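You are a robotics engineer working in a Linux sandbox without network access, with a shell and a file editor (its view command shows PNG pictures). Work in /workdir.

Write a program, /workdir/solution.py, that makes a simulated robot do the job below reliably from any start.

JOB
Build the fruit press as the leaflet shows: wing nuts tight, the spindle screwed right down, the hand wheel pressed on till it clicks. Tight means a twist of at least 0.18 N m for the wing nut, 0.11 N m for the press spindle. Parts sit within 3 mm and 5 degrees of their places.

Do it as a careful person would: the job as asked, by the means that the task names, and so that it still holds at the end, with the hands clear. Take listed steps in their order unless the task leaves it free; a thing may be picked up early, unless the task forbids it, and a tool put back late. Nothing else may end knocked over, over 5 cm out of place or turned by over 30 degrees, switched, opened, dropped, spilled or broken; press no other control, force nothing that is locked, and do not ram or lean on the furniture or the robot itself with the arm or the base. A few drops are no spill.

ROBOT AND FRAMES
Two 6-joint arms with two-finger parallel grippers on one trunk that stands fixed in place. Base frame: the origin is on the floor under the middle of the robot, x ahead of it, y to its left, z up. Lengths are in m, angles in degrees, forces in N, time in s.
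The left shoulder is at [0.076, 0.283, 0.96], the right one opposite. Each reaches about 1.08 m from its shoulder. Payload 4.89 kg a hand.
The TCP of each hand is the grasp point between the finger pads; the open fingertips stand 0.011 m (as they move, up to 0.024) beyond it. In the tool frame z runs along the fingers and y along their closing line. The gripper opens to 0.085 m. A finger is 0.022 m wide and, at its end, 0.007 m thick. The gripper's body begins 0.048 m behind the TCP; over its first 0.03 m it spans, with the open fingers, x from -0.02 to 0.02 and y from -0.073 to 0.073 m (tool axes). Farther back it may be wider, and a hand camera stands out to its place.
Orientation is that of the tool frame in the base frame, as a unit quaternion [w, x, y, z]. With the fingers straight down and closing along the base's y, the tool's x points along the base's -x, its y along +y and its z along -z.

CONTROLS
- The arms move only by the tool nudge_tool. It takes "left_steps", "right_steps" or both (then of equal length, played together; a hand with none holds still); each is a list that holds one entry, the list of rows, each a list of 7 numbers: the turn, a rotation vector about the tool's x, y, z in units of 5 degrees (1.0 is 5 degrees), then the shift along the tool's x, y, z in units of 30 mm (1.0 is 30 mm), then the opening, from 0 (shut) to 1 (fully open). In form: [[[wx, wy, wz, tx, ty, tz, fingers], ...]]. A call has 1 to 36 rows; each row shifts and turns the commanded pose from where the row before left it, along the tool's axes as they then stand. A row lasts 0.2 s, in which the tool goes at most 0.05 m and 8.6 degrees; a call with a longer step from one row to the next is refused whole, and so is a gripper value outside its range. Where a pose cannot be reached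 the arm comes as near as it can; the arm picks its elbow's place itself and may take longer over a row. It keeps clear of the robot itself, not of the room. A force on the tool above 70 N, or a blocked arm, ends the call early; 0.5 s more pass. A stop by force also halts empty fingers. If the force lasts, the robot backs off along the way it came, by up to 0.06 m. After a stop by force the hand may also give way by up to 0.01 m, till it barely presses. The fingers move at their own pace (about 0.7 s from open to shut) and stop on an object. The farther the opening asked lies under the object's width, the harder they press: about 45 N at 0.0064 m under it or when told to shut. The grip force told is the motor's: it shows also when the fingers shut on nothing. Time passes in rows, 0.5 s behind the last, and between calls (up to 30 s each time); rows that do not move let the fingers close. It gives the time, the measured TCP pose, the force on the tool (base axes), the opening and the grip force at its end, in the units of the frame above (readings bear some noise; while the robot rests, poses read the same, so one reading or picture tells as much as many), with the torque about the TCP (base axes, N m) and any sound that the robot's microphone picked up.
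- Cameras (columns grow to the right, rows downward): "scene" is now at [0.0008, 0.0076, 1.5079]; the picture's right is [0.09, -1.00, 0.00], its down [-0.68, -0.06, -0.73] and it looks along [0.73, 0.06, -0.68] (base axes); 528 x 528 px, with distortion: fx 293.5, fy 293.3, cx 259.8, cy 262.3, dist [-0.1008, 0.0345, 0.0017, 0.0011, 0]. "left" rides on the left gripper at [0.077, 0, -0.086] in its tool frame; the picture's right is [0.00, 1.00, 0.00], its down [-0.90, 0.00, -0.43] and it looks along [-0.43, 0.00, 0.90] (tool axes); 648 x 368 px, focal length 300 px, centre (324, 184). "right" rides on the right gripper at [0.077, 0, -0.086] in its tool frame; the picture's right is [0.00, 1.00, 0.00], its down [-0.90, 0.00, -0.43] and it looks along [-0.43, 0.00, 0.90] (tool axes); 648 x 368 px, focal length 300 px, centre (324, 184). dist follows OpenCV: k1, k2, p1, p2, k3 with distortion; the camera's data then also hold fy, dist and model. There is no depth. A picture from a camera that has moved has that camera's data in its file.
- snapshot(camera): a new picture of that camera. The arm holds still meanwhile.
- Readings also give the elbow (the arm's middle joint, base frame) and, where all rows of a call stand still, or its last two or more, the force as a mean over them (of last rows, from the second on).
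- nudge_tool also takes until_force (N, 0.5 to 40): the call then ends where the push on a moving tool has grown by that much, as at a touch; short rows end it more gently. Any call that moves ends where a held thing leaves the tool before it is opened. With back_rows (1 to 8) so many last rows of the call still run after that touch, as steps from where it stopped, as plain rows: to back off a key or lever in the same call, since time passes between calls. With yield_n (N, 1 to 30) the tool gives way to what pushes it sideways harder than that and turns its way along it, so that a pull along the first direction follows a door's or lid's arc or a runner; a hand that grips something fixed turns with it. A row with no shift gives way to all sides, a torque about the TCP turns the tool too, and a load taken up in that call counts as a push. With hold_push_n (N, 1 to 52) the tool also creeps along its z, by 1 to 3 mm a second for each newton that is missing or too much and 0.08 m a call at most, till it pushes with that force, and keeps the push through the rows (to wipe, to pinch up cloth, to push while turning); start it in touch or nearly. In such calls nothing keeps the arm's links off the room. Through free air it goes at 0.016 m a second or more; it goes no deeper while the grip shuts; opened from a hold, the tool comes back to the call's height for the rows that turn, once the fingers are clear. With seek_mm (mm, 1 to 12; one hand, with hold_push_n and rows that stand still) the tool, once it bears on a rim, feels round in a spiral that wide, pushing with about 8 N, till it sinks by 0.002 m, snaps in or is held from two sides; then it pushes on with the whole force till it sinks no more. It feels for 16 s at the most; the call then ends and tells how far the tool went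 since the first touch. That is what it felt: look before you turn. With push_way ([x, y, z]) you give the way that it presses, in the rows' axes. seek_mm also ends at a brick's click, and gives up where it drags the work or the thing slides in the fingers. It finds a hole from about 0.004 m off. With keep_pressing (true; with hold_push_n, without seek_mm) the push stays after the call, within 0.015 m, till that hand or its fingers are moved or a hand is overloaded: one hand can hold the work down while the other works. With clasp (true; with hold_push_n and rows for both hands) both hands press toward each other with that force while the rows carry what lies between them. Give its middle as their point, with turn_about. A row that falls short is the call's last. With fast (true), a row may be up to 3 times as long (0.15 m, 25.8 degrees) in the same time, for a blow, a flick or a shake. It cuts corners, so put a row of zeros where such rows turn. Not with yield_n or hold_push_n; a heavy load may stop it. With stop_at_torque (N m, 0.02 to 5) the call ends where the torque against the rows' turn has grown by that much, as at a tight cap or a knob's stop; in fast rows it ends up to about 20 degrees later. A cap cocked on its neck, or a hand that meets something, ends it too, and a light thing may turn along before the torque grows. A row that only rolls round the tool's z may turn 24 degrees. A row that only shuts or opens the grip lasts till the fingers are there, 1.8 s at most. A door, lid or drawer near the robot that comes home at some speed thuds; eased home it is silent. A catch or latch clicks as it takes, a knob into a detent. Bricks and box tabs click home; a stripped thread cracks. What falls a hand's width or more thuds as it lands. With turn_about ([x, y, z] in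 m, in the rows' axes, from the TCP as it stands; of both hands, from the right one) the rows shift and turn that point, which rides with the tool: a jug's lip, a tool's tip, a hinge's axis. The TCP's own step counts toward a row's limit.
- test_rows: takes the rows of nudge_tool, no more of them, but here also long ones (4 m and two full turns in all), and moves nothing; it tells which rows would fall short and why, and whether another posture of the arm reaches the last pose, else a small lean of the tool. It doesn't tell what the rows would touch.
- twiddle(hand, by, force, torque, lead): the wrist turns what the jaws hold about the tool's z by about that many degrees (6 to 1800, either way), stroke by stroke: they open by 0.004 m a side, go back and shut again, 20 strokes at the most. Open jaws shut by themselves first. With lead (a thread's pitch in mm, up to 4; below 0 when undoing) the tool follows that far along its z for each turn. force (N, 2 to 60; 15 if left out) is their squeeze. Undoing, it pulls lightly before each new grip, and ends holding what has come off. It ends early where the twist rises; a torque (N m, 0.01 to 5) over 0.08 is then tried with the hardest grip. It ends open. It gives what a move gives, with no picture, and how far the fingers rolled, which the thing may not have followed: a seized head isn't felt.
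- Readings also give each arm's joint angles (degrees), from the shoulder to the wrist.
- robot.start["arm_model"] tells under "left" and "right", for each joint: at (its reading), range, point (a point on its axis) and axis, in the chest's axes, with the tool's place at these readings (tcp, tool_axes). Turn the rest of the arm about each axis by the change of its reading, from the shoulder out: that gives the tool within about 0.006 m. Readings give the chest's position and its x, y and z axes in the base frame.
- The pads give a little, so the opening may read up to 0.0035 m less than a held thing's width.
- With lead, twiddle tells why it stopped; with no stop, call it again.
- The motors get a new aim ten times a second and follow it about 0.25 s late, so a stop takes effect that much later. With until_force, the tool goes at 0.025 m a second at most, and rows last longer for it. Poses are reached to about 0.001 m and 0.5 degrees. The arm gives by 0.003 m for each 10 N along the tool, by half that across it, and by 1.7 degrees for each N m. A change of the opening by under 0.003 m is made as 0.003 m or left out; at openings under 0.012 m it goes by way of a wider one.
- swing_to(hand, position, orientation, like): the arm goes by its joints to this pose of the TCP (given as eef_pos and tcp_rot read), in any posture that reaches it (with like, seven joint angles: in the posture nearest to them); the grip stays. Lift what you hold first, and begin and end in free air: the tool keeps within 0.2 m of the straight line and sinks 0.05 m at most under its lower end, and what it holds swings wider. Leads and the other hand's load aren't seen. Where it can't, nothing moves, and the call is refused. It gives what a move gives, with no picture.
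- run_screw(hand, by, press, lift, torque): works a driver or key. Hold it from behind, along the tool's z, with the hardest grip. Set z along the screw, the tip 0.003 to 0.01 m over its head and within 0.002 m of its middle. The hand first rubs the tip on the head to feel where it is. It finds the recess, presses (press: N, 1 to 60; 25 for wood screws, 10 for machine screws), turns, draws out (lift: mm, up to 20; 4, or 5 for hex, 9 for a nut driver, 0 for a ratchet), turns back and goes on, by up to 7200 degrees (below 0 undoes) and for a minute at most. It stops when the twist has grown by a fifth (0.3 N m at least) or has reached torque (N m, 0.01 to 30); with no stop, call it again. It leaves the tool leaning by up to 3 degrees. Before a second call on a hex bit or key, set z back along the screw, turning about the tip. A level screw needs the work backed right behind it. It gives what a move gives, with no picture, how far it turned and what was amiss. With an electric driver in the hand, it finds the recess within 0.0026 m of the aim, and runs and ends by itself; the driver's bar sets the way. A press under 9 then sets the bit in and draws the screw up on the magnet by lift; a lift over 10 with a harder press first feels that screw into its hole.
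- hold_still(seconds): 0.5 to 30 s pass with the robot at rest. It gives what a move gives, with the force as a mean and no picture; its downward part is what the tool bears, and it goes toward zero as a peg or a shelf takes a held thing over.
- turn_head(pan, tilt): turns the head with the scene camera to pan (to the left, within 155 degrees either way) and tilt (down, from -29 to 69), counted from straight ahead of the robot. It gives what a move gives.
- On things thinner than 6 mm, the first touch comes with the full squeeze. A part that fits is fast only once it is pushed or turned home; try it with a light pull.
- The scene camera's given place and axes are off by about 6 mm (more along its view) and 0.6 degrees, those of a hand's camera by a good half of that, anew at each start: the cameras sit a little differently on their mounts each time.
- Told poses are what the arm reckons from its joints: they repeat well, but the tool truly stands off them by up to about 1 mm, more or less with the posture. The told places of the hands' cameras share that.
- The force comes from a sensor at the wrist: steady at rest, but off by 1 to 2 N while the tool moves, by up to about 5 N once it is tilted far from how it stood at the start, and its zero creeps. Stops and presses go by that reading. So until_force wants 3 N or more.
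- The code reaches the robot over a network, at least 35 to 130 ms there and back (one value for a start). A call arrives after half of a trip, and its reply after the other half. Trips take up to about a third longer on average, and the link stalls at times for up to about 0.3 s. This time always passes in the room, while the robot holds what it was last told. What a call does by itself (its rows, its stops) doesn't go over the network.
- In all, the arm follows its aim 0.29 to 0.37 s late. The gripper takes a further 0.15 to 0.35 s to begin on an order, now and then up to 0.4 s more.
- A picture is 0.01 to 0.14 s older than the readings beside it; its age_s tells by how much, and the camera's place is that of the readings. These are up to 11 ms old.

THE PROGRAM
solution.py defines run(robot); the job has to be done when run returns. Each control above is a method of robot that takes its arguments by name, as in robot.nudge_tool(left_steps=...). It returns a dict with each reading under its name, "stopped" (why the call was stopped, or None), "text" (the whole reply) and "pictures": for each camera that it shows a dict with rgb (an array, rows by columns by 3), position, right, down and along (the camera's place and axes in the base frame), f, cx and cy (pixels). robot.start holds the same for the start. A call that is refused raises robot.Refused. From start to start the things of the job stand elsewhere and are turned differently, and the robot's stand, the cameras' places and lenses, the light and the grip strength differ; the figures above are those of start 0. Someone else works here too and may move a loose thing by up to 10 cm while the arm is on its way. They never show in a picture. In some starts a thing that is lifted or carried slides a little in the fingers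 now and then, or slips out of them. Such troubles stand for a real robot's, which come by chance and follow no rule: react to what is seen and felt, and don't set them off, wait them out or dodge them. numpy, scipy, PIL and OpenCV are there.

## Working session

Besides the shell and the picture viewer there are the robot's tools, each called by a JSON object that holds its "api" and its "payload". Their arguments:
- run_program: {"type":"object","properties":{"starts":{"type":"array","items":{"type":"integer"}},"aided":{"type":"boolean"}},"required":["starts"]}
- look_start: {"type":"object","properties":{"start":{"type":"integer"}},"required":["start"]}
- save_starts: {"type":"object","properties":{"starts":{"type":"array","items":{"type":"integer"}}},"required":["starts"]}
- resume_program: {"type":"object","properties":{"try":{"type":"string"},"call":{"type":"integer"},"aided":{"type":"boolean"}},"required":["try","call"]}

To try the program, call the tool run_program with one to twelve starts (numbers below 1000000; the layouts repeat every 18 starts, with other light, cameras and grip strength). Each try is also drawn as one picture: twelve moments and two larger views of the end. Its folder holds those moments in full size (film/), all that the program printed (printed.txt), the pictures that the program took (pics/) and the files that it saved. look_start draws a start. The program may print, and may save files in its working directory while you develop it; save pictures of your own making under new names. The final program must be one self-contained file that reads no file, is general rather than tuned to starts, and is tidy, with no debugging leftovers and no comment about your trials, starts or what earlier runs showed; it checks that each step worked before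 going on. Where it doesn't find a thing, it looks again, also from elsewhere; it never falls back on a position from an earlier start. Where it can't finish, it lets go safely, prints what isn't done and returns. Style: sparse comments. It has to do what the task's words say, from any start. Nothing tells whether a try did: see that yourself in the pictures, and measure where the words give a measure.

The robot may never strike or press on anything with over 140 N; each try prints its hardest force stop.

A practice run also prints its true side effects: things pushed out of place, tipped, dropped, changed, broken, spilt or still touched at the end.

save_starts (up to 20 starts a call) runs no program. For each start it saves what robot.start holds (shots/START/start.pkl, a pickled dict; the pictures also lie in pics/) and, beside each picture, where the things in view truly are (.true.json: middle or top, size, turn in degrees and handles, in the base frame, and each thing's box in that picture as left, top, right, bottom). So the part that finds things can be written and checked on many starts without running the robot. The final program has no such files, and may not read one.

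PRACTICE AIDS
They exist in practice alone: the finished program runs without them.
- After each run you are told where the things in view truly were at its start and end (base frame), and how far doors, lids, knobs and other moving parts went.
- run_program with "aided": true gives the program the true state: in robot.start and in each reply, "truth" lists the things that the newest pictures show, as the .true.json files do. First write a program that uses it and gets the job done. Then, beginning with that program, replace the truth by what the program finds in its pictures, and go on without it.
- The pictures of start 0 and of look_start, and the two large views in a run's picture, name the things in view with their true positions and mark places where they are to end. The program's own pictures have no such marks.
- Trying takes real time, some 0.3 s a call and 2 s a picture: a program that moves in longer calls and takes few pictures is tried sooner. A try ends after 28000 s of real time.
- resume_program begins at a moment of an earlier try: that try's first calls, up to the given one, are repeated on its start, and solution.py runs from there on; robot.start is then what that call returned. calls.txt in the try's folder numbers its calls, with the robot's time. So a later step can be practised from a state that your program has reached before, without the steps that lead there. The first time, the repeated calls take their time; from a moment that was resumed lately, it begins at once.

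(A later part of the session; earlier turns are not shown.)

```bash
cd /workdir; cat src/65_handle.py
```

```text
# ---------------------------------------------------------------- taking and placing

HOVER, HIGH = 45 * MM, 110 * MM
APPROACH = np.linspace(0, HIGH, 7)[1:]


class BaseMoved(Mishap):
    pass


class Lost(Mishap):
    pass


class Plan:
    """Who takes a thing how, and where to. skew: the fingers close at this angle to it and turn it as they do."""

    def __init__(self, cost, arm, thing, grip, source, skew, target):
        self.cost, self.arm, self.thing, self.grip = cost, arm, thing, grip
        self.source, self.skew, self.target = source, skew, target


def grasp(P, grip, skew=0):
    """The tool's pose for a grip on a part at P, and the width that the fingers have to pass."""
    point, a = apply(P, grip.point), math.radians(abs(skew))
    T = pose(point, turn(Z, skew)) @ shifted(P, -point) @ grip.T if skew else P @ grip.T
    return T, grip.width / math.cos(a) + 0.026 * math.tan(a)


class Handler(Cell):
    def finger_room(self, arm, T, width, others, own):
        """The least room round the pads and, less a margin, round the rest of the arm."""
        _, pads, rest = hand_model(round(min(width, FULL) / MM))
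        room = others.room(apply(T, pads), 6 * MM)
        if room > 0:
            room = min(room, (others + own).room(apply(T, rest), 9 * MM) - 3 * MM,
                       others.room(arm.posture(T)[2], 0.08) - ARM_RADIUS - 8 * MM)
        return room

    def best_pose(self, arm, part, grip, poses, others, rise, limit, skew=0):
        """Among the part's poses, the cheapest at which the arm can hold it so and raise it; and the cost."""
        ranked = []
        for P in poses:
            T, width = grasp(P, grip, skew)
            if T[2, 2] < -0.4 and arm.reaches(T):
                spare, roll, _ = arm.posture(shifted(T, rise * Z))
                if spare >= STRETCH and abs(roll) < MAX_ROLL - 6:
                    ranked.append((0.4 * max(0, 1 - spare / 0.025) + 0.2 * (roll / 170) ** 2 + 0.6 * (1 + T[2, 2])
                                   + 0.8 * max(0, -T[2, 0]), P))
        best = (limit, None)
        for cost, P in sorted(ranked, key=lambda entry: entry[0]):
            if cost < best[0]:
                T, own = grasp(P, grip, skew)[0], part.shape.solids.moved(P)
                room = self.finger_room(arm, T, width + 9 * MM, others, own)
                for Q, opening in [(T, grip.width)] + [(backed(T, by), width + 9 * MM) for by in APPROACH if T[2, 2] > -0.998]:
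                    if room > 0.8 * MM:
                        room = min(room, self.finger_room(arm, Q, opening, others, own))
                cost += 1.2 * (1 - room / (6 * MM)) ** 2
                if room > 0.8 * MM and cost < best[0]:
                    best = (cost, P)
        return best

    def plan(self, thing, targets, entry=0.0, grips=None, arms=None, limit=12.0, skews=(0,), at=None):
        """The best arm and grip to bring a thing to one of the target poses."""
        part, best = thing.part, None
        others = self.clutter(thing) + slab(TABLE)
        sources = [(thing.T if at is None else at) @ S for S in part.alike]
        targets = [T @ S for T in targets for S in part.alike]
        for skew, grip, arm in itertools.product(skews, grips or part.grips, arms or self.arms):
            cost = grip.cost + 0.3 * (arm is not self.busy) + abs(skew) / 12
            if cost < limit:
                first, source = self.best_pose(arm, part, grip, sources, others, 0.0, limit - cost, skew)
                if source is not None:
                    second, target = self.best_pose(arm, part, grip, targets, others, entry + 8 * MM, limit - cost - first)
                    if target is not None:
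                        limit = cost + first + second
                        best = Plan(limit, arm, thing, grip, source, skew, target)
        return best

    def stands(self, thing, R):
        """Free places between the boards' outer edges, each as the poses in which the thing can rest there."""
        part, (x0, y0) = thing.part, self.base.T[:2, 3]
        others = self.clutter(thing)
        others = Solids(others.rows[others.hi[:, 2] > TABLE + 1.5 * BOARD])
        boards = [board.T for board in self.things if board.part in (RACK, TRAY)]
        front = min([T[0, 3] for T in boards] + [x0]) - 0.14
        grid = np.array(list(itertools.product(np.arange(front, x0 + 0.11, 0.015), y0 + np.arange(-0.36, 0.43, 0.015), [TABLE])))
        free = np.minimum(*(others.distance(grid + z * Z) for z in (0.02, 0.06)))
        away = np.linalg.norm(grid - thing.middle, axis=1) + 2 * np.maximum(grid[:, 0] - x0 + 0.03, 0)
        turns = range(0, 360, 30) if abs(R[2, 2]) < 0.9 else range(0, 360 // part.turns, 30) if part.turns else [0]
        for k in np.argsort(away - 6 * np.minimum(free, 0.07)):
            poses = []
            for a in turns if free[k] > 0.022 else ():
                spin = turn(Z, a) @ R
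                P = pose(grid[k] - (spin @ part.middle) * [1, 1, 0] + Z * part.foot(spin), spin)
                skin = apply(P, part.skin)
                edges = np.min([(np.abs(apply(inv(T), skin)[:, :2]) - [0.14, 0.135]).max(1) for T in boards] + [1 + 0 * skin[:, 0]], 0)
                lift = Z * BOARD * (edges.max() < 0)
                if (edges.min() > 8 * MM or edges.max() < -4 * MM) and skin[:, 0].min() > front \
                        and others.room(skin + lift, 0.012) >= 0.012:
                    poses.append(shifted(P, lift))
            if poses:
                yield poses

    def plan_staging(self, thing, R, onward):
        """A move that sets the thing down, turned by R, at a place from which there is an onward plan."""
        part, others, plans = thing.part, self.clutter(thing) + slab(TABLE), []
        skews = (0, -15, 15, -30, 30) if abs(thing.T[2, 2]) < 0.7 and part.ends else (0,)
        sources = [thing.T @ S for S in part.alike]
        grips = [grip for grip in part.grips
                 if (R @ grip.T[:3, 2])[2] < -0.4 or R[2, 2] < 0.9
                 if any(self.best_pose(arm, part, grip, sources, others, 0.0, 12.0, skew)[1] is not None
                        for arm in self.arms for skew in skews)]
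        for poses in itertools.islice(self.stands(thing, R), 150 if grips else 0):
            poses = [(then.cost, P) for P in poses for then in [onward(P)] if then]
            move = poses and self.plan(thing, [P for _, P in poses], grips=grips, skews=skews)
            if move:
                move.cost += np.mean([cost for cost, _ in poses])
                plans.append(move)
                if len(plans) == 5:
                    break
        return min(plans, key=lambda plan: plan.cost, default=None)

    def plan_regrip(self, thing, targets, **demands):
        """A move that stands the thing up handily, or else lays it where it can be stood up."""
        def onward(P):
            return self.plan(thing, targets, limit=2.5, at=P, **demands)

        def raising(P):
            foot = np.r_[apply(P, thing.part.middle)[:2], apply(P, thing.part.skin)[:, 2].min()]
            return self.plan(thing, [pose(foot, turn(Z, a)) for a in range(0, 180, 30)], limit=5, at=P)

        move = self.plan_staging(thing, np.eye(3), onward)
        if move is None and thing.part.lies and abs(thing.T[2, 2]) < 0.7:
            up = thing.T[2, :3]
            R = max(thing.part.lies, key=lambda R: max((R @ S[:3, :3].T)[2] @ up for S in thing.part.alike))
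            move = self.plan_staging(thing, R, raising)
        return move

    def refit(self, thing, views):
        """Correct a thing's pose by close views; a small correction is preferred."""
        part, clutter = thing.part, self.clutter(thing)
        found, loose = (fit(part.shape, thing.T, views, sigma, clutter, reaches, part.middle) for sigma, reaches in
                        (((0.5, 0.5, 0.2, 0.15, 0.15, 0.3), (4, 3, 2, 2)), ((3, 3, 0.5, 0.7, 0.7, 6), (9, 6, 4, 3, 2, 2))))
        log('  refit', part.name, f'{found.score:.2f} {loose.score:.2f} | {found.support:.2f} {loose.support:.2f}', diff(thing.T, found.T), diff(thing.T, loose.T))  #dbg
        if max(found.score, loose.score) < 0.45:
            loose = max([loose] + [fit(part.shape, T, views, (2, 2, 0.5, 0.7, 0.7, 5), clutter, (4, 3, 2, 2), part.middle)
                                   for T in scattered(thing, 20)], key=lambda f: f.support)
            log('  scattered', f'{loose.score:.2f} {loose.support:.2f}', diff(thing.T, loose.T))  #dbg
        found = loose if loose.support > found.support + 0.08 else found
        if found.score < 0.27:
            raise Mishap(f'the {part.name} is not where it was')
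        thing.T = found.T
        for rack in self.loose(RACK) if part is STAVE else ():
            x, y, _ = apply(inv(rack.T), thing.middle)
            askew = (heading(rack.T[:3, 0]) - heading(thing.T[:3, 0]) + 90) % 180 - 90
            if abs(y) < 0.135 and min(abs(x - slot) for slot in SLOTS) < 4 * MM and abs(thing.T[2, 2]) > 0.99 and abs(askew) < 5:
                thing.T = pose(thing.T[:3, 3], turn(Z, askew) @ thing.T[:3, :3])

    def relax(self, arm, force, torque):
        """Give way to what has come to push the hand sideways or twist it since these readings."""
        for _ in range(3):
            push, spin = (arm.force - force) * [1, 1, 0], (arm.torque - torque)[2]
            if np.linalg.norm(push) < 2 and abs(spin) < 0.13:
                break
            log('  relax', push, spin)  #dbg
            arm.play([pose(arm.aim[:3, 3] + 0.2 * MM * push, turn(Z, 2.2 * spin) @ arm.aim[:3, :3])] * 3)

    def take(self, plan):
        arm, thing, grip, part = plan.arm, plan.thing, plan.grip, plan.thing.part
        thing.T = plan.source
        others = self.clutter(thing) + slab(TABLE)
        goal, width = grasp(thing.T, grip, plan.skew)
        opening = width + next((slack for slack in (0.024, 0.018, 0.013) if all(
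            self.finger_room(arm, backed(goal, by), width + slack, others, thing.solids) > 4 * MM for by in (0, *APPROACH))), 9 * MM)
        arm.opening = min(opening, FULL)
        self.travel(arm, arm.within_reach(backed(goal, HIGH), 25))
        views = []
        for distance, step in ((HOVER, 5 * MM), (0, 3 * MM)):
            views.append(arm.look())
            self.refit(thing, views)
            goal = grasp(thing.T, grip, plan.skew)[0]
            path = arm.between(arm.aim, backed(goal, HOVER), step) + arm.between(backed(goal, HOVER), backed(goal, distance), step)
            if arm.play([arm.within_reach(T, 25) for T in path] + path[-1:] * arm.reaches(path[-1]), until_force=5):
                raise Mishap(f'the fingers met something on their way to the {part.name}')
        for _ in range(3):
            arm.go([goal])
            force, torque = arm.force, arm.torque
            stopped = arm.fingers(0)
            log('  shut', f'{arm.width * 1000:.1f}', arm.force - force, arm.torque - torque, diff(goal, arm.T))  #dbg
            if stopped or not -2.5 * MM < arm.width - grip.width < 2.5 * MM:
                raise Mishap(f'the {part.name} was not gripped')
            self.relax(arm, force, torque)
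            goal, span = arm.aim, arm.width
            hold = self.centred(inv(arm.T) @ thing.T, grip)
            aside = shifted(goal, self.way_out(arm, thing, arm.T @ hold))
            path = arm.between(goal, aside, 4 * MM) + arm.between(aside, shifted(aside, 0.036 * Z), 3 * MM)
            path = [arm.within_reach(T, 10) for T in path]
            stuck = arm.play(path + path[-1:] * 2, until_force=part.weight + 4)
            log('  lifted', f'{arm.width * 1000:.1f}', bool(stuck), arm.force - force, arm.torque - torque)  #dbg
            if arm.width < span - 2 * MM:
                raise Mishap(f'the {part.name} slipped')
            if not stuck and (force - arm.force)[2] < part.weight + 2.5:
                self.things.remove(thing)
                arm.held, arm.grip, arm.hold, arm.span = thing, grip, hold, span
                self.check_hold(arm, arm.look())
                return
            arm.slide(goal, 2 * MM, until_force=part.weight + 12)
            arm.fingers(opening)
        raise Mishap(f'the {part.name} did not come free')

    def way_out(self, arm, thing, P):
        """The shortest level shift that frees a gripped thing from what hangs over it."""
        others, skin = self.clutter(thing), apply(P, thing.part.skin)
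        near = others.distances(skin).min(1)
        above, least = Solids(others.rows[near > 6 * MM]), min(near.min(), 0) - 1 * MM

        def rises(shift):
            return all(above.room(skin + shift + z * Z, 0.01) > 2 * MM for z in np.arange(0.008, 0.09, 0.008))

        for length, a in () if rises(0) else itertools.product(np.arange(0.01, 0.11, 0.01), range(0, 360, 15)):
            shift = turn(Z, a) @ X * length + 2 * MM * Z
            if rises(shift) and all(min(self.room(arm, shifted(arm.T, t * shift), others, 0.01),
                                        others.room(skin + t * shift, 0.01)) > least for t in np.linspace(0.2, 1, 5)):
                log('  way out', shift)  #dbg
                return shift
        return 0 * Z

    @staticmethod
    def centred(hold, grip):
        """The part's pose in the tool once the pads have squared it up."""
        point = apply(hold, grip.point)
        R = align(hold[:3, :3] @ grip.T[:3, 1], Y) @ hold[:3, :3]
        return pose(point * [1, 0, 1] - R @ grip.point, R)

    def check_hold(self, arm, view):
        """Fit the held part's pose in the fingers; tells whether that worked."""
        part, clutter = arm.held.part, self.clutter()
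        T, across = view.tool @ arm.hold, view.tool[:3, 1]
        about, down = apply(T, arm.grip.point), unit(np.cross(across, np.cross(across, Z)))

        def attempt(slides, turns, sigma, reaches):
            fits = [fit(part.shape, pose(about + down * mm * MM, turn(across, a)) @ shifted(T, -about), [view], sigma, clutter,
                        reaches, arm.grip.point, np.c_[np.cross(across, down), across, down]) for mm in slides for a in turns]
            return max(fits, key=lambda f: f.support)

        still = attempt([0], [0], (0.7, 0.3, 0.7, 0.3, 0.4, 0.5), (6, 4, 3, 2))
        slid = attempt((2, 5, 9, 14), [0], (0.3, 0.3, 3, 0.3, 0.3, 0.5), (8, 5, 3, 2, 2))
        found = slid if slid.support > still.support + 0.06 else still
        turned = found  #dbg
        if found.support < 0.66:
            turned = attempt((0, 4, 9), (-6, 6, -14, 14, -25, 25), (2, 0.3, 3, 0.3, 4, 0.5), (10, 7, 4, 3, 2, 2))
            found = turned if turned.support > found.support + 0.14 else found
        log('  hold', f'{found.score:.2f} | {still.support:.2f} {slid.support:.2f} {turned.support:.2f} n{found.count}', diff(arm.hold, inv(view.tool) @ found.T), versus(part, found.T))  #dbg
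        if found.score >= 0.25:
            arm.hold = inv(view.tool) @ found.T
        return found.score >= 0.25

    def check_base(self, arm, view):
        """Follow the base; where little of it shows, the parts on its rods stand in for it."""
        for parts in ((BASE,), (BASE, TUBE, CROSSBAR)):
            frame = [thing for thing in self.things if thing.built and thing.part in parts]
            shape, clutter = joined(frame, self.base.T), self.clutter(*frame)
            if arm.held:
                clutter += arm.held.part.shape.solids.moved(view.tool @ arm.hold)
            found, loose = (fit(shape, arm.base, [view], (mm, mm, 0.1, 0.03, 0.03, degrees), clutter, reaches)
                            for mm, degrees, reaches in ((1, 0.3, (5, 3, 2, 2)), (4, 2, (12, 8, 5, 3, 2, 2))))
            log('  base', f'{found.score:.2f} {loose.score:.2f} n{found.count}', diff(arm.base, found.T), diff(arm.base, loose.T))  #dbg
            if found.count >= 60:
                break
        else:
            return
        found = loose if loose.score > found.score + 0.1 else found
        if found.score < 0.3:
            raise BaseMoved('the base is not where it was')
        for other in self.arms:
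            if other is arm or gap(other.base, found.T) > 3 * MM or twist(other.base, found.T) > 1:
                other.base = found.T
        self.move_base(found.T)

    def bring(self, arm, P):
        """Move the held part to a pose; tells whether the way was free."""
        if arm.play(arm.between(arm.aim, P @ inv(arm.hold), 3 * MM, 2), until_force=6):
            return False
        for _ in range(2):
            off = (P - arm.T @ arm.hold)[:3, 3] * [1, 1, 0]
            if np.abs(off).max() > 0.55 * MM:
                arm.go([shifted(arm.aim, off)])
        log('  bring', diff(arm.T @ arm.hold, P))  #dbg
        return True

    def line_up(self, arm, seat, entry):
        """Hold the part just above where it starts to enter its seat, which is given in the base's frame."""
        high = arm.within_reach(shifted(arm.base @ seat, (entry + 0.025) * Z) @ inv(arm.hold), 12)
        self.travel(arm, high)
        for above in (7 * MM, 3 * MM):
            view = arm.look()
            if not self.check_hold(arm, view):
                raise Mishap(f'the {arm.held.part.name} does not sit well in the fingers')
            self.check_base(arm, view)
            if not self.bring(arm, shifted(arm.base @ seat, (entry + above) * Z)):
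                raise Mishap(f'the {arm.held.part.name} met something above its place')

    def sink(self, arm, by, force):
        """Go down to a floor that is expected so far below, till it pushes back."""
        goal = shifted(arm.aim, -(by + (4 + 0.8 * force) * MM) * Z)
        stopped = arm.slide(goal, (2 if by > 0.05 else 1) * MM, until_force=force)
        log('  sink', f'{by * 1000:.0f}', force, bool(stopped), arm.force, arm.torque, 'z', f'{((arm.T @ arm.hold)[2, 3] - TABLE) * 1000:.1f}')  #dbg

    def release(self, arm):
        thing, arm.held = arm.held, None
        thing.T = arm.T @ arm.hold
        self.things.append(thing)
        arm.fingers(arm.grip.width + 9 * MM)
        self.back_off(arm)
        return thing

    def back_off(self, arm):
        arm.go([arm.within_reach(T, 10) for T in arm.between(arm.aim, backed(arm.aim, HOVER), 7 * MM)])

    def set_down(self, arm, P):
        self.travel(arm, arm.within_reach(shifted(P, 0.03 * Z) @ inv(arm.hold), 10))
        if self.check_hold(arm, arm.look()):
            if self.bring(arm, shifted(P, 5 * MM * Z)):
                self.sink(arm, 5 * MM, 3)
            self.release(arm).T = P
        else:
            self.sink(arm, 0.06, 3)
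            self.things.remove(self.release(arm))
            self.resurvey(P[:3, 3])

    def put_away(self, arm):
        """Set the held thing down at a free place."""
        thing, part, others = arm.held, arm.held.part, self.clutter() + slab(TABLE)
        thing.T = arm.T @ arm.hold
        for R in (np.eye(3), *part.lies):
            for poses in itertools.islice(self.stands(thing, R), 300):
                P = self.best_pose(arm, part, arm.grip, [P @ S for P in poses for S in part.alike], others, 0.03, 2.0)[1]
                if P is not None:
                    return self.set_down(arm, P)
        raise Mishap(f'there is no free place for the {part.name}')

    def choose(self, part, targets, **demands):
        """The next move with a thing of this kind, and whether it leads straight to a target."""
        things = sorted(self.loose(part), key=lambda thing: (abs(thing.T[2, 2]) < 0.8, gap(thing.T, targets[0])))
        things = [thing for thing in things if gap(thing.T, targets[0]) < 0.04] or things
        plan = None
        for thing in things:
            if abs(thing.T[2, 2]) > 0.8:
                plan = self.plan(thing, targets, limit=plan.cost - 0.1 if plan else 2.5, **demands) or plan
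        if plan:
            return plan, True
        for thing in things:
            plan = self.plan_regrip(thing, targets, **demands)
            if plan:
                return plan, False
        for thing in things:
            plan = self.plan(thing, targets, **demands)
            if plan:
                return plan, True
        raise Mishap(f'no way to grip the {part.name} was found')

    def fetch(self, part, targets, **demands):
        """Take a thing of this kind so that it can go to one of the targets, regripping it if need be."""
        for _ in range(4):
            if not self.loose(part):
                self.search(part)
            if not self.loose(part):
                raise Lost(f'no {part.name} was found')
            plan, direct = self.choose(part, targets, **demands)
            log('plan', part.name, 'stage' * (not direct), plan.arm.side, f'{plan.cost:.2f} w{plan.grip.width * 1000:.0f}', plan.skew, show(plan.source @ plan.grip.T), '->', show(plan.target @ plan.grip.T))  #dbg
            self.take(plan)
            if direct:
                return plan
            self.set_down(plan.arm, plan.target)
        raise Mishap(f'the {part.name} could not be taken')
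```

```bash
cd /workdir; cat src/70_job.py; cat dev/debug.py; cat tmp/full.py; cat dev/build.py
```

```text
# ---------------------------------------------------------------- the job

NUT_TORQUE, SPINDLE_TORQUE, SPINDLE_LEAD = 0.34, 0.2, 4.0
ATTEMPTS = 6


class Seat:
    """A part's place in the base's frame. Heights of its foot in mm: mouth, where it starts to enter;
    rest, where it is let go; home, where it ends."""

    def __init__(self, part, mouth, rest, home, forces, at=np.eye(4), finish=None, grips=None):
        self.part, self.forces, self.finish, self.grips = part, forces, finish, grips
        self.mouth, self.rest, self.home = mouth * MM, rest * MM, home * MM
        self.at = at
        self.thing = None

    def poses(self, height):
        turns = range(0, 180, 15) if self.part is NUT else [0]
        return [self.at @ pose(height * Z, turn(Z, a)) for a in turns]


class Job(Handler):
    def __init__(self, robot):
        super().__init__(robot)
        self.troubles = (Mishap, robot.Refused)
        pockets = [pose(R=turn(Z, 36 * k)) @ pose(0.062 * X) for k in (0, 9, 1, 8, 2, 7, 3, 6, 4, 5)]
        rods = [pose(y * Y) for y in (-0.108, 0.108)]
        by_the_body = [grip for grip in NUT.grips if grip.width == 18 * MM]
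        self.seats = [Seat(STRAINER, 58.5, 38, 38, (6, 12)),
                      *(Seat(STAVE, 58.5, 38.5, 38.5, (8, 14), at) for at in pockets),
                      Seat(PLATE, 110, 74, 74, (4, 8)),
                      Seat(HOOP, 134, 126, 118.5, (5, 10)),
                      *(Seat(TUBE, 187, 51.5, 51.5, (8, 12), at) for at in rods),
                      Seat(CROSSBAR, 187, 157, 157, (8, 14)),
                      *(Seat(NUT, 187, 182.5, 175, (3, 5), at, self.run_nut, by_the_body) for at in rods),
                      Seat(SPINDLE, 185, 165, 149, (4, 7), finish=self.run_spindle),
                      Seat(WHEEL, 255, 244.5, 241, (4, 6), finish=self.press_wheel)]

    def height(self, arm):
        """How high the held part's foot is above the base's."""
        return (inv(arm.base) @ arm.T @ arm.hold)[2, 3]

    def push_in(self, arm, seat):
        """Lower the held part, feeling for the opening where it lands on the rim; tells whether it went in."""
        for force in (*seat.forces, seat.forces[-1]):
            self.sink(arm, self.height(arm) - seat.rest, force)
            if self.height(arm) > max(seat.mouth - 3 * MM, seat.rest + 2.5 * MM):
                arm.push_down(8, seek_mm=4)
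            if self.height(arm) < seat.rest + 2.5 * MM:
                return True
        return False

    def lift_out(self, arm, by):
        path = [arm.within_reach(T, 10) for T in arm.between(arm.aim, shifted(arm.aim, by * Z), 3 * MM)]
        return not arm.play(path + path[-1:], until_force=arm.held.part.weight + 9)

    def insert(self, seat):
        entry = seat.mouth - seat.rest
        plan = self.fetch(seat.part, [self.base.T @ P for P in seat.poses(seat.rest)], entry=entry, grips=seat.grips)
        arm, place = plan.arm, inv(self.base.T) @ plan.target
        for _ in range(3):
            self.line_up(arm, place, entry)
            if self.push_in(arm, seat) or not self.lift_out(arm, seat.mouth + 0.012 - self.height(arm)):
                break
        else:
            raise Mishap(f'the {seat.part.name} did not go in')
        if seat.part is NUT:
            self.start_thread(arm)
        seat.thing = arm.held
        self.release(arm)

    def locate(self, thing, P, views):
        """Fit a part that should be at a pose, but may have stuck above it."""
        part, clutter = thing.part, self.clutter(thing)
        found = fit(part.shape, P, views, (1, 1, 1, 0.7, 0.7, 2), clutter, (4, 3, 2, 2), part.middle)
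        others = [fit(part.shape, T, views, (2.5, 2.5, 3, 3, 3, 3), clutter, (7, 5, 3, 2, 2), part.middle)
                  for T in (thing.T, *(shifted(P, mm * MM * Z) for mm in (0, 4, 9, 15, 21)))]
        other = max(others, key=lambda f: f.support)
        log('  locate', part.name, f'{found.score:.2f} {other.score:.2f} | {found.support:.2f} {other.support:.2f} n{found.count}', diff(P, found.T), diff(P, other.T), versus(part, P))  #dbg
        return other if other.support > found.support + 0.07 else found

    def inspect(self, seat, height):
        """Whether the seat's part is seen to sit at this height. If not, it counts as loose or lost."""
        thing, part, arm = seat.thing, seat.part, self.busy
        views = [arm.look()]
        self.check_base(arm, views[0])
        P = arm.base @ min((P @ S for P in seat.poses(height) for S in part.alike), key=lambda P: twist(arm.base @ P, thing.T))
        for closer in (False, True):
            if closer:
                views = self.views_round(arm, Thing(part, P).top, (-130, -45, 45, 130), 0.17)
            found = self.locate(thing, P, views)
            off = apply(found.T, part.middle) - apply(P, part.middle)
            thing.built = found.score > 0.3 and np.linalg.norm(off) < 2.5 * MM and angle(found.T[:3, 2], P[:3, 2]) < 3.5
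            if thing.built:
                thing.T = P
                return True
        log('NOT SEATED', part.name)  #dbg
        thing.T, seat.thing = found.T, None
        if found.score < LIKELY:
            self.things.remove(thing)
            self.resurvey(thing.middle)
        return False

    def upright(self, arm, tip, width, wound=0):
        """The most upright pose with the fingertips' middle at a point of the base's frame."""
        tip = apply(arm.base, tip)
        for lean in range(30):
            z = turn(np.cross(arm.outward(tip), Z), lean) @ -Z
            T = arm.rolled(tip - z * fingertip(width), z, -wound * arm.mirror[1])
            if arm.posture(T)[0] > STRETCH:
                break
        return T

    def come_over(self, tip, opening):
        """Bring the hand that stands most upright there over a point of the base's frame."""
        arm = min(self.arms, key=lambda arm: self.upright(arm, tip, opening)[2, 2] + 0.001 * (arm is not self.busy))
        arm.opening = opening
        self.travel(arm, arm.within_reach(backed(self.upright(arm, tip, opening), HOVER), 12))
        return arm

    def start_thread(self, arm):
        """Give the held nut its first turn under a light push."""
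        foot = (arm.T @ arm.hold)[:3, 3]
        turned = [pose(foot - 1.5 * MM * Z, turn(Z, -a)) @ shifted(arm.aim, -foot) for a in range(0, 61, 5)]
        arm.play(list(itertools.takewhile(arm.reaches, turned)), stop_at_torque=0.2)
        log('  started', arm.force, arm.torque, self.height(arm))  #dbg

    def sight(self, arm, seat):
        """Follow the seat's part on its way down the thread; tells the height of its foot."""
        thing, view = seat.thing, arm.look()
        self.check_base(arm, view)
        foot = np.r_[(arm.base @ seat.at)[:2, 3], thing.T[2, 3]]
        starts = [pose(foot, turn(Z, heading(thing.T[:3, 0]) + a)) for a in range(0, 180, 15)] if thing.part is NUT else \
            [pose([*foot[:2], TABLE + height]) for height in np.linspace(seat.home, seat.rest, 5)]
        fits = [fit(thing.part.shape, T, [view], (0.7, 0.7, 2, 0.1, 0.1, 8), self.clutter(thing)) for T in starts]
        found = max(fits, key=lambda f: f.score + 0.05 * (f is fits[0]))
        log('  sight', show(found.T), f'{found.score:.2f}', fits.index(found), diff(pose(foot), pose(found.T[:3, 3])))  #dbg
        if found.score < 0.3:
            self.things.remove(thing)
            seat.thing = None
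            raise Mishap(f'the {thing.part.name} is not seen on its thread')
        thing.T = found.T
        return found.T[2, 3] - arm.base[2, 3]

    def run_nut(self, seat):
        """Drive the nut by its wings with half open fingers till it is tight."""
        fork, clear, slack, end = 24 * MM, 56 * MM, 39, 115
        nut, tip = seat.thing, seat.at[:3, 3] + (seat.home + 9 * MM) * Z
        arm = self.come_over(tip, clear)
        self.sight(arm, seat)
        for _ in range(24):
            T = self.upright(arm, tip, fork)
            start = (heading(T[:3, 0]) - heading(nut.T[:3, 0]) + 160) % 180 - 160
            arm.roll(start - arm.wound(arm.aim), 22)
            arm.go([arm.within_reach(P, 12) for P in arm.between(arm.aim, T @ pose(R=turn(Z, start)), 5 * MM)])
            arm.fingers(fork)
            idle = arm.torque[2]
            stopped = arm.roll(end - start, 12, stop_at_torque=0.1)
            while (stopped or arm.torque[2] - idle > 0.1) and arm.torque[2] - idle < NUT_TORQUE and arm.wound(arm.aim) < end + 40:
                arm.roll(4, 2)
            tight = arm.torque[2] - idle >= NUT_TORQUE
            log('  stroke', f'{start:.0f} {arm.wound(arm.aim):.0f} {arm.torque[2] - idle:.2f}', bool(stopped), arm.force)  #dbg
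            nut.T = pose(nut.T[:3, 3], turn(Z, heading(arm.aim[:3, 0]) + slack))
            arm.fingers(clear)
            height = self.sight(arm, seat)
            if tight:
                self.back_off(arm)
                return height < seat.home + 2.5 * MM
        raise Mishap('the wing nut does not get tight')

    def run_spindle(self, seat):
        collar, width = 76 * MM, 29.5 * MM
        arm = self.come_over((seat.rest + collar) * Z, 45 * MM)
        height = self.sight(arm, seat)
        for _ in range(4):
            goal = self.upright(arm, (height + collar) * Z, width)
            arm.go([arm.within_reach(T, 12) for T in arm.between(arm.aim, goal, 4 * MM)])
            stopped = arm.twiddle(by=1800, force=15, torque=SPINDLE_TORQUE, lead=SPINDLE_LEAD)
            log('  twiddle', [l[:200] for l in arm.reply['text'].splitlines() if not l.startswith(('left', 'right', 'chest', 'head', 'time'))], arm.force)  #dbg
            height = self.sight(arm, seat)
            if 'torque' in stopped and height < seat.home + 3 * MM:
                self.back_off(arm)
                return True
        raise Mishap('the spindle does not get tight')

    def press_wheel(self, seat):
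        """Press on the wheel's cap with shut fingers till it clicks."""
        cap = (seat.rest + 29.3 * MM) * Z
        arm = self.come_over(cap, 0)
        self.check_base(arm, arm.look())
        arm.go([arm.within_reach(T, 12) for T in arm.between(arm.aim, self.upright(arm, cap + 6 * MM * Z, 0), 5 * MM)])
        self.sink(arm, 6 * MM, 4)
        for force in (30, 52):
            if not self.clicked():
                arm.push_down(force)
        self.back_off(arm)
        arm.fingers(FULL)
        return self.clicked() and self.inspect(seat, seat.home)

    def clicked(self):
        return any(word in arm.heard for arm in self.arms for word in ('snap', 'click'))

    def recover(self, trouble, seat):
        """Free the hand, and learn anew where things are."""
        log('TROUBLE', repr(trouble))  #dbg
        arm = self.busy or self.left
        place = arm.T[:3, 3]
        if arm.held and not arm.emptied:
            self.lift_out(arm, 0.03)
            if isinstance(trouble, BaseMoved):
                self.relocate_base()
            self.put_away(arm)
            return
        lost, arm.held = arm.held, None
        arm.fingers(max(arm.opening, arm.width + 9 * MM * (arm.opening == 0)))
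        self.back_off(arm)
        if isinstance(trouble, BaseMoved):
            self.relocate_base()
        elif lost and np.linalg.norm((arm.T @ arm.hold - arm.base @ seat.at)[:2, 3]) < 0.03:
            seat.thing, lost.T = lost, arm.T @ arm.hold
            self.things.append(lost)
        elif seat.thing is None:
            self.resurvey(place)
            if lost and self.missing(lost.part):
                self.search(lost.part, place)

    def complete(self, seat):
        if seat.thing is None:
            self.left.heard = self.right.heard = ''
            self.insert(seat)
        if not seat.thing.built and not self.inspect(seat, seat.rest if seat.finish else seat.home):
            return False
        return seat.finish is None or seat.finish(seat)

    def persist(self, step, seat=None):
        trouble = None
        for _ in range(ATTEMPTS):
            try:
                if trouble and seat:
                    self.recover(trouble, seat)
                trouble = None
                if step():
                    return
            except self.troubles as error:
                if isinstance(error, Lost):
                    raise
                trouble = error
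        raise trouble or Mishap(f'the {seat.part.name} does not stay in its place')

    def build(self):
        self.persist(lambda: self.survey() or True)
        checkpoint(self, 'survey')  #dbg
        while self.seats:
            seat = self.seats[0]
            self.persist(lambda: self.complete(seat), seat)
            self.seats.pop(0)
            checkpoint(self, 20 - len(self.seats))  #dbg

    def leave(self):
        """Let go of what is held and take the hands away."""
        arm = self.busy
        if arm is None:
            return
        if arm.held and not arm.emptied:
            self.put_away(arm)
        arm.held = None
        arm.fingers(max(arm.opening, arm.width + 9 * MM))
        self.park(arm)


def run(robot):
    job = Job(robot)
    for stage in (job.build, job.leave):
        try:
            stage()
        except job.troubles as trouble:
            print(f'Stopped: {trouble}.')
    if job.seats:
        print('Not done:', ', '.join(seat.part.name for seat in job.seats))
    else:
        print('The press is built.')
import time as _time, pickle as _pickle, traceback as _tb
np.set_printoptions(precision=2, suppress=True, linewidth=170)
_now=[0,0]
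_LIMIT=[3300,7]
def log(*a):
    if a[0]=='TROUBLE': _LIMIT[1]-=1
    with open('log.txt','a') as f: print(f'{_now[0]:.0f} #{_now[1]}',*a,file=f)
def show(T): return f'[{T[0,3]*1000:.1f} {T[1,3]*1000:.1f} {T[2,3]*1000:.1f}] y{heading(T[:3,0]):.1f} t{min(angle(T[:3,2],Z),angle(T[:3,2],-Z)):.1f}'
def diff(A,B): return f'{((B[:3,3]-A[:3,3])*1000).round(2)} {np.degrees(rotvec(B[:3,:3]@A[:3,:3].T)).round(2)}'
class Counted:
    def __init__(s,r): s._r=r; s.start=r.start; s.Refused=r.Refused
    def __getattr__(s,k):
        f=getattr(s._r,k)
        def g(**kw):
            if _now[0]>_LIMIT[0] or _LIMIT[1]<0: raise RuntimeError('test limit')
            _now[1]+=1; r=f(**kw); _now[0]=r.get('time',_now[0]); _truth[0]=r.get('truth',_truth[0]); return r
        return g
_PARTS={p.name:p for p in list(COUNTS)+[BASE]}
def checkpoint(cell,tag):
    d=dict(call=_now[1],left=len(cell.seats),busy=cell.busy and cell.busy.side,things=[(t.part.name,t.T,t.built,t.score) for t in cell.things],
           arms=[dict(fix=a.camera.fix,mount=a.mount,aim=a.aim,opening=a.opening,base=a.base,hold=a.hold,held=a.held and a.held.part.name,
                      grip=a.held and a.held.part.grips.index(a.grip)) for a in cell.arms])
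    _pickle.dump(d,open(f'state_{tag}.pkl','wb')); log('checkpoint',tag,'-'*20)
def restore(cls,robot,d):
    pic=dict(position=np.zeros(3),right=X,down=Y,along=Z)
    robot.start=dict(robot.start,pictures=dict(left=pic,right=pic))
    cell=cls(robot); cell.unseen=0.12; cell.surveyed=True; _now[1]=d['call']
    cell.seats=cell.seats[len(cell.seats)-d['left']:]
    for n,T,b,s in d['things']:
        t=Thing(_PARTS[n],T,s); t.built=b; cell.things.append(t)
        if n=='base': cell.base=t
    for a,e in zip(cell.arms,d['arms']):
        a.camera.fix=e['fix']; a.mount=e['mount']; a.aim=e['aim']; a.opening=e['opening']; a.base=e['base']; a.hold=e["hold"]; a.span=a.width
        if e['held']: a.held=Thing(_PARTS[e['held']],a.T@a.hold); a.grip=a.held.part.grips[e['grip']]
        if a.side==d['busy']: cell.busy=a
    return cell
def guarded(f):
    def run(robot):
        t=_time.process_time()
        try: f(Counted(robot))
        except Exception as e:
            log(_tb.format_exc()); print('EXC',repr(e)[:200])
        log('cpu',_time.process_time()-t)
    return run
_NAMES={'stave':'oak stave','hoop':'top hoop','strainer':'pulp strainer','plate':'pressing plate','spindle':'press spindle'}
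_truth=[None]
def versus(part,T):
    m=apply(T,part.middle); c=[t for t in _truth[0] or [] if t['name']==_NAMES.get(part.name,part.name)]
    if not c: return 'no truth'
    t=min(c,key=lambda t:np.linalg.norm(m-t['centre']))
    return f"true-est {((t['centre']-m)*1000).round(1)} tilt {t['tilt']} vs {angle(T[:3,2],Z):.1f}"
_look=Arm.look; _cell=[None]
def _l(self):
    v=_look(self); c=_cell[0]
    with open('views.pkl','ab') as f:
        _pickle.dump(dict(call=_now[1],side=self.side,told=v.told,tool=v.tool,width=self.width,fix=self.camera.fix,hold=self.hold,held=self.held and self.held.part.name,
                          things=[(t.part.name,t.T,t.built) for t in c.things]),f)
    return v
Arm.look=_l
_init=Cell.__init__
def _i(self,robot): _init(self,robot); _cell[0]=self
Cell.__init__=_i
_run=run
@guarded
def run(robot):
    if 'STATE' in globals():
        job=restore(Job,robot,STATE); Job.survey=lambda s:None; globals()['Job']=lambda robot:job
    _run(robot)
import sys,glob,pickle,base64
# build.py [experiment.py ...] [state.pkl]: concatenates src/*.py (+ experiment) into solution.py; lines ending in '#dbg' are kept only in experiments
src=''.join(open(f).read() for f in sorted(glob.glob('/workdir/src/*.py')))
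if len(sys.argv)>1:
    src+='\n'+open('/workdir/dev/debug.py').read()
    for f in sys.argv[1:]:
        if f.endswith('.pkl'):
            b=open(f,'rb').read(); print('call',pickle.loads(b)['call'])
            src+=f'\nimport base64\nSTATE=_pickle.loads(base64.b64decode({base64.b64encode(b)!r}))\n'
        else: src+='\n'+open(f).read()
else:
    src=''.join(l for l in src.splitlines(True) if not l.rstrip().endswith('#dbg'))
compile(src,'solution.py','exec')
open('/workdir/solution.py','w').write(src); print(len(src.splitlines()),'lines')
```

```bash
cd /workdir; for s in 0 1 2 3 4 5 7 8; do echo "=== $s"; grep -n -B8 -A3 -m1 "TROUBLE" runs/023_start$s/log.txt | cut -c1-200; done; cat tmp/p.py; cat tmp/w.py
```

```text
=== 0
263-845 #333   locate stave 0.83 0.83 | 0.90 0.91 n72 [ 0.17  0.22 -0.01] [-0.    0.07  0.24] [ 0.15  0.56 -0.16] [0.24 0.09 0.17] true-est [ 0.4 -0.4 -1.2] tilt 180 vs 0.1
264-845 #333 checkpoint 11 --------------------
265-845 #333 plan plate  right 0.74 w26 0 [748.5 -310.3 827.0] y-180.0 t10.4 -> [846.9 59.9 891.0] y44.4 t10.0
266-852 #334    trim left [-1.3 -1.3 -0.2] [-0.22 -0.05  0.28]
267-858 #336   refit plate 0.70 0.71 | 0.74 0.74 [ 0.13 -0.14 -0.01] [ 0.02  0.02 -0.  ] [ 0.12 -0.12 -0.06] [ 0.11  0.11 -0.05]
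268-861 #338   refit plate 0.31 0.31 | 0.36 0.35 [ 0.   -0.02 -0.01] [ 0.02  0.02 -0.  ] [-0.01  0.01 -0.05] [ 0.09  0.09 -0.04]
269-861 #338   scattered 0.31 0.36 [-0.02  0.02 -0.05] [-0.05  0.16  1.13]
270-865 #339    resync right [ 2.81  0.18 17.86] [-0.08 -0.01  0.23] stopped in row 13 (right hand): the force on the tool changed by as much as was asked; the comm [ 0.  -0.6  1.2]
271:865 #339 TROUBLE Mishap('the fingers met something on their way to the plate')
272-875 #342    trim right [ 1.23 -0.48  0.93] [-0.12  0.1  -0.17]
273-879 #344    trim right [ 0.18 -0.66 -1.23] [ 0.39 -0.32  0.05]
274-882 #346    trim right [-1.    0.84  0.87] [-0.26  0.01  0.14]
=== 1
244-832 #341   locate stave 0.87 0.93 | 0.94 0.97 n127 [ 0.06  0.23 -0.21] [-0.11 -0.13 -0.08] [-0.03  0.43 -1.98] [ 0.39  0.15 -0.  ] true-est [-0.2  0.5 -1. ] tilt 0 vs 0.0
245-832 #341 checkpoint 9 --------------------
246-832 #341 plan stave stage left 7.54 w33 -30 [682.2 372.1 770.3] y99.2 t29.8 -> [676.3 362.4 837.0] y-120.0 t60.0
247-839 #342    trim left [-1.11 -0.28 -0.62] [0.02 0.03 0.13]
248-839 #343   refit stave 0.58 0.61 | 0.68 0.69 [-0.77 -0.35  0.12] [-0.02 -0.03 -0.04] [-0.91 -0.78  0.09] [-0.17 -0.34 -0.12]
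249-843 #345   refit stave 0.59 0.64 | 0.70 0.71 [-0.11 -0.19  0.07] [-0.08 -0.05 -0.12] [ 0.06 -0.7   0.02] [-0.22 -0.75 -0.02]
250-848 #347    trim left [0.84 0.51 1.01] [ 0.2   0.01 -0.13]
251-850 #348   shut 0.0 [-0.4  2.3  5.9] [ 0.06 -0.09  0.02] [1.74 1.81 3.61] [ 0.17 -0.15 -0.09]
252:850 #348 TROUBLE Mishap('the stave was not gripped')
253-867 #352    trim left [-1.04  0.54  0.41] [-0.32  0.12  0.07]
254-874 #356    trim left [0.23 0.96 1.01] [ 0.1  -0.13 -0.06]
255-884 #362    trim left [ 0.53 -0.41 -0.99] [ 0.03 -0.25  0.12]
=== 2
239-802 #331   base 0.61 0.61 n446 [-0.48  0.16  0.  ] [ 0.   -0.    0.02] [-0.49  0.16  0.  ] [ 0.   -0.    0.03]
240-802 #331   locate stave 0.88 0.89 | 0.92 0.91 n98 [-0.27 -0.64  0.06] [-0.13  0.01 -0.28] [-1.04 -1.83  0.47] [-0.75  0.41 -0.35] true-est [ 0.4  0.1 -1.3] tilt 0 vs 0.1
241-802 #331 checkpoint 10 --------------------
242-802 #331 plan stave stage left 7.34 w33 0 [979.9 300.9 770.4] y-72.7 t20.6 -> [741.2 280.9 770.8] y-120.0 t20.0
243-834 #333   refit stave 0.70 0.73 | 0.77 0.79 [-0.23  0.29  0.01] [0.   0.   0.05] [-0.3   0.56 -0.13] [ 0.06 -0.    0.08]
244-838 #335   refit stave 0.37 0.38 | 0.42 0.42 [-0.04  0.14 -0.  ] [0.   0.   0.02] [-0.06  0.25 -0.12] [ 0.07 -0.    0.03]
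245-838 #335   scattered 0.38 0.42 [-0.06  0.25 -0.12] [ 0.07 -0.    0.03]
246-841 #336    resync left [-0.72  7.75 24.24] [ 0.54  0.06 -0.42] stopped in row 10 (left hand): the force on the tool changed by as much as was asked; the comma [-0.8  0.4  2.5]
247:841 #336 TROUBLE Mishap('the fingers met something on their way to the stave')
248-844 #338    trim left [-0.65  0.92 -0.78] [-0.25  0.04 -0.02]
249-855 #343    trim left [-1.59 -0.14 -1.81] [-0.23  0.08  0.05]
250-865 #349    trim left [1.22 0.15 0.07] [ 0.21 -0.09  0.1 ]
=== 3
235-778 #308   base 0.59 0.59 n439 [-0.04  0.02 -0.  ] [-0.    0.    0.01] [-0.04  0.02 -0.  ] [-0.    0.    0.02]
236-778 #308   locate stave 0.85 0.85 | 0.89 0.89 n98 [ 0.07 -0.35 -0.03] [ 0.03 -0.07  0.02] [ 0.13 -0.3  -0.1 ] [ 0.05 -0.1  -0.  ] true-est [ 0.7 -0.5 -1.1] tilt 0 vs 0.1
237-778 #308 checkpoint 10 --------------------
238-778 #308 plan stave stage left 5.68 w33 15 [704.8 281.6 769.1] y67.6 t29.6 -> [684.6 247.6 836.0] y-120.0 t60.0
239-788 #310   refit stave 0.57 0.58 | 0.68 0.69 [-0.25  0.07 -0.03] [-0.    0.01  0.01] [-0.27 -0.19 -0.11] [ 0.04  0.3  -0.03]
240-792 #312   refit stave 0.56 0.63 | 0.71 0.73 [ 0.19 -0.29  0.01] [-0.01  0.03  0.12] [ 0.02 -1.39 -0.29] [0.2  1.35 0.1 ]
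241-798 #314    trim left [0.64 0.67 1.39] [0.25 0.03 0.08]
242-800 #315   shut 0.0 [-0.8 -0.2  2.2] [-0.03 -0.03  0.01] [0.84 0.77 2.39] [ 0.24 -0.01 -0.08]
243:800 #315 TROUBLE Mishap('the stave was not gripped')
244-823 #323    trim left [ 1.5  -0.45 -0.56] [-0.11  0.02 -0.18]
245-834 #329    trim left [-0.03 -0.16 -0.96] [-0.1   0.05  0.15]
246-840 #331    trim left [ 0.26  0.22 -0.96] [-0.02 -0.11  0.08]
=== 4
260-808 #336 checkpoint 10 --------------------
261-808 #336 plan stave  left 0.88 w10 0 [978.1 366.4 850.0] y82.7 t15.0 -> [701.0 201.4 878.2] y86.7 t15.0
262-814 #337    trim left [ 0.45 -1.44 -1.41] [ 0.03  0.15 -0.42]
263-814 #338   refit stave 0.17 0.20 | 0.21 0.22 [-0.32  0.04 -0.  ] [-0.   -0.02 -0.  ] [-0.91  0.13  0.  ] [ 0.03  0.21 -0.92]
264-814 #338   scattered 0.45 0.53 [7.04 3.15 0.01] [-0.05 -0.19 -0.32]
265-818 #340   refit stave 0.41 0.60 | 0.51 0.66 [ 0.86 -0.07  0.  ] [-0.    0.01  0.11] [ 3.55 -0.08  0.01] [-0.1  -0.62  0.43]
266-824 #342    trim left [-1.2  -0.21  0.13] [-0.32 -0.5   0.16]
267-826 #343   shut 0.0 [ 0.  -0.1  0.1] [ 0.   -0.01 -0.01] [-1.1  -0.21  0.13] [-0.32 -0.5   0.16]
268:826 #343 TROUBLE Mishap('the stave was not gripped')
269-830 #345    trim left [ 1.22  0.44 -0.39] [0.44 0.51 0.02]
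270-847 #351    trim left [ 0.18  0.12 -1.74] [-0.37 -0.18  0.  ]
271-858 #357    trim left [ 0.2  -0.3   0.96] [0.12 0.32 0.15]
=== 5
231-742 #301   base 0.64 0.64 n271 [-0.21 -0.27 -0.  ] [ 0.  0. -0.] [-0.21 -0.28 -0.  ] [ 0.  0. -0.]
232-742 #301   locate stave 0.89 0.90 | 0.93 0.95 n41 [-0.31 -0.16 -0.13] [ 0.01 -0.09 -0.09] [-1.1  -1.31  1.23] [-0.45  0.21 -0.1 ] true-est [0.9 0.2 0. ] tilt 0 vs 0.1
233-742 #301 checkpoint 10 --------------------
234-742 #301 plan stave stage left 6.87 w33 -30 [937.6 338.6 779.4] y142.2 t29.0 -> [725.4 216.6 836.0] y-120.0 t60.0
235-750 #302    trim left [-1.78  0.83 -1.12] [-0.11  0.18  0.34]
236-750 #303   refit stave 0.49 0.60 | 0.66 0.72 [-0.39 -0.2   0.01] [-0.02 -0.04 -0.26] [-0.9  -0.6   0.17] [ 0.13 -0.6  -1.22]
237-753 #305   refit stave 0.45 0.63 | 0.62 0.73 [-0.4  -0.18  0.07] [-0.04 -0.07 -0.29] [ 0.11 -0.84  0.13] [ 0.68 -1.42 -0.79]
238-760 #308   shut 0.0 [0.2 1.2 5.2] [ 0.01  0.08 -0.05] [0.12 0.77 2.59] [ 0.19 -0.15  0.1 ]
239:760 #308 TROUBLE Mishap('the stave was not gripped')
240-765 #310    trim left [-0.12 -0.16 -0.92] [ 0.1  -0.09  0.08]
241-775 #312    trim left [-1.28  0.09  0.06] [-0.13  0.03 -0.25]
242-778 #314    trim left [-0.02 -0.32  0.96] [-0.03  0.    0.18]
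=== 7
250-783 #313   base 0.69 0.69 n223 [-0.21 -0.04 -0.01] [ 0. -0. -0.] [-0.21 -0.04 -0.01] [ 0. -0.  0.]
251-784 #314   bring [-0.1   0.32 -0.32] [0.07 0.07 0.13]
252-789 #315    resync left [ 0.17  0.6  20.93] [-0.2  -0.14 -0.2 ] stopped in row 18 (left hand): the force on the tool changed by as much as was asked; the comma [ 0.2 -0.9  3.5]
253-789 #315   sink 23 8 True [ 0.2 -0.9  3.5] [ 0.23 -0.06 -0.04] z 49.0
254-791 #316    resync left [ 0.3   0.3  25.33] [0. 0. 0.] stopped in row 9 (left hand): the force on the tool changed by as much as was asked; the comman [ 0.  -1.   3.4]
255-791 #316   sink 10 14 True [ 0.  -1.   3.4] [ 0.22 -0.08 -0.04] z 48.9
256-793 #317    resync left [ 0.    0.1  25.33] [0. 0. 0.] stopped in row 9 (left hand): the force on the tool changed by as much as was asked; the comman [-0.1 -1.   3.6]
257-793 #317   sink 10 14 True [-0.1 -1.   3.6] [ 0.19 -0.06 -0.03] z 48.9
258:796 #318 TROUBLE Mishap('the stave did not go in')
259-806 #320    trim left [-1.03 -0.31  0.46] [ 0.28 -0.15  0.21]
260-812 #322   hold 0.48 | 0.55 0.70 0.70 n34 [-3.18  0.18  4.73] [0.03 0.   0.02] true-est [-5.6  9.7 13.8] tilt 13 vs 0.2
261-816 #324   bring [-0.42 -0.38  0.06] [ 0.16  0.12 -0.17]
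=== 8
exec(open('/workdir/dev/env.py').read())
# p.py run scale cols call... (o suffix: overlay)
R=recorded(sys.argv[1]); sc=float(sys.argv[2]); ims=[]
for a in sys.argv[4:]:
    k=max(x for x in R if x<=int(a.rstrip('o'))); v=R[k]
    items=[(t.part.shape,t.T) for t in v.things]+([(PARTS[v.meta['held']].shape,v.tool@v.meta['hold'])] if v.meta['held'] else [])
    im=draw(v,items if a.endswith('o') else [],sc,solids_of(v.things)); cv2.putText(im,str(k),(3,14),0,.5,(255,255,0),1); ims.append(im)
save(ims,int(sys.argv[3]))
exec(open('/workdir/dev/env.py').read())
# w.py run x y z lo hi n half scale: crops of the n nearest views between calls lo..hi
R=recorded(sys.argv[1]); p=np.array([float(a) for a in sys.argv[2:5]])*MM; lo,hi,n,half=map(int,sys.argv[5:9]); sc=float(sys.argv[9]); V=[]
for k in R:
    if lo<=k<=hi:
        v=R[k]; v.k=k
        if v.inside(v.project(p),10) and not v.fingers.hide(v.T[:3,3],p[None])[0]: V.append(v)
V=sorted(V,key=lambda v:np.linalg.norm(v.T[:3,3]-p)); print([(v.k,round(float(np.linalg.norm(v.T[:3,3]-p)),2)) for v in V])
ims=[]
for v in V[:n]:
    im=draw(v,[],sc,crop=(p,half)); cv2.putText(im,str(v.k),(3,14),0,.5,(255,255,0),1); ims.append(im)
save(ims,4)
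```

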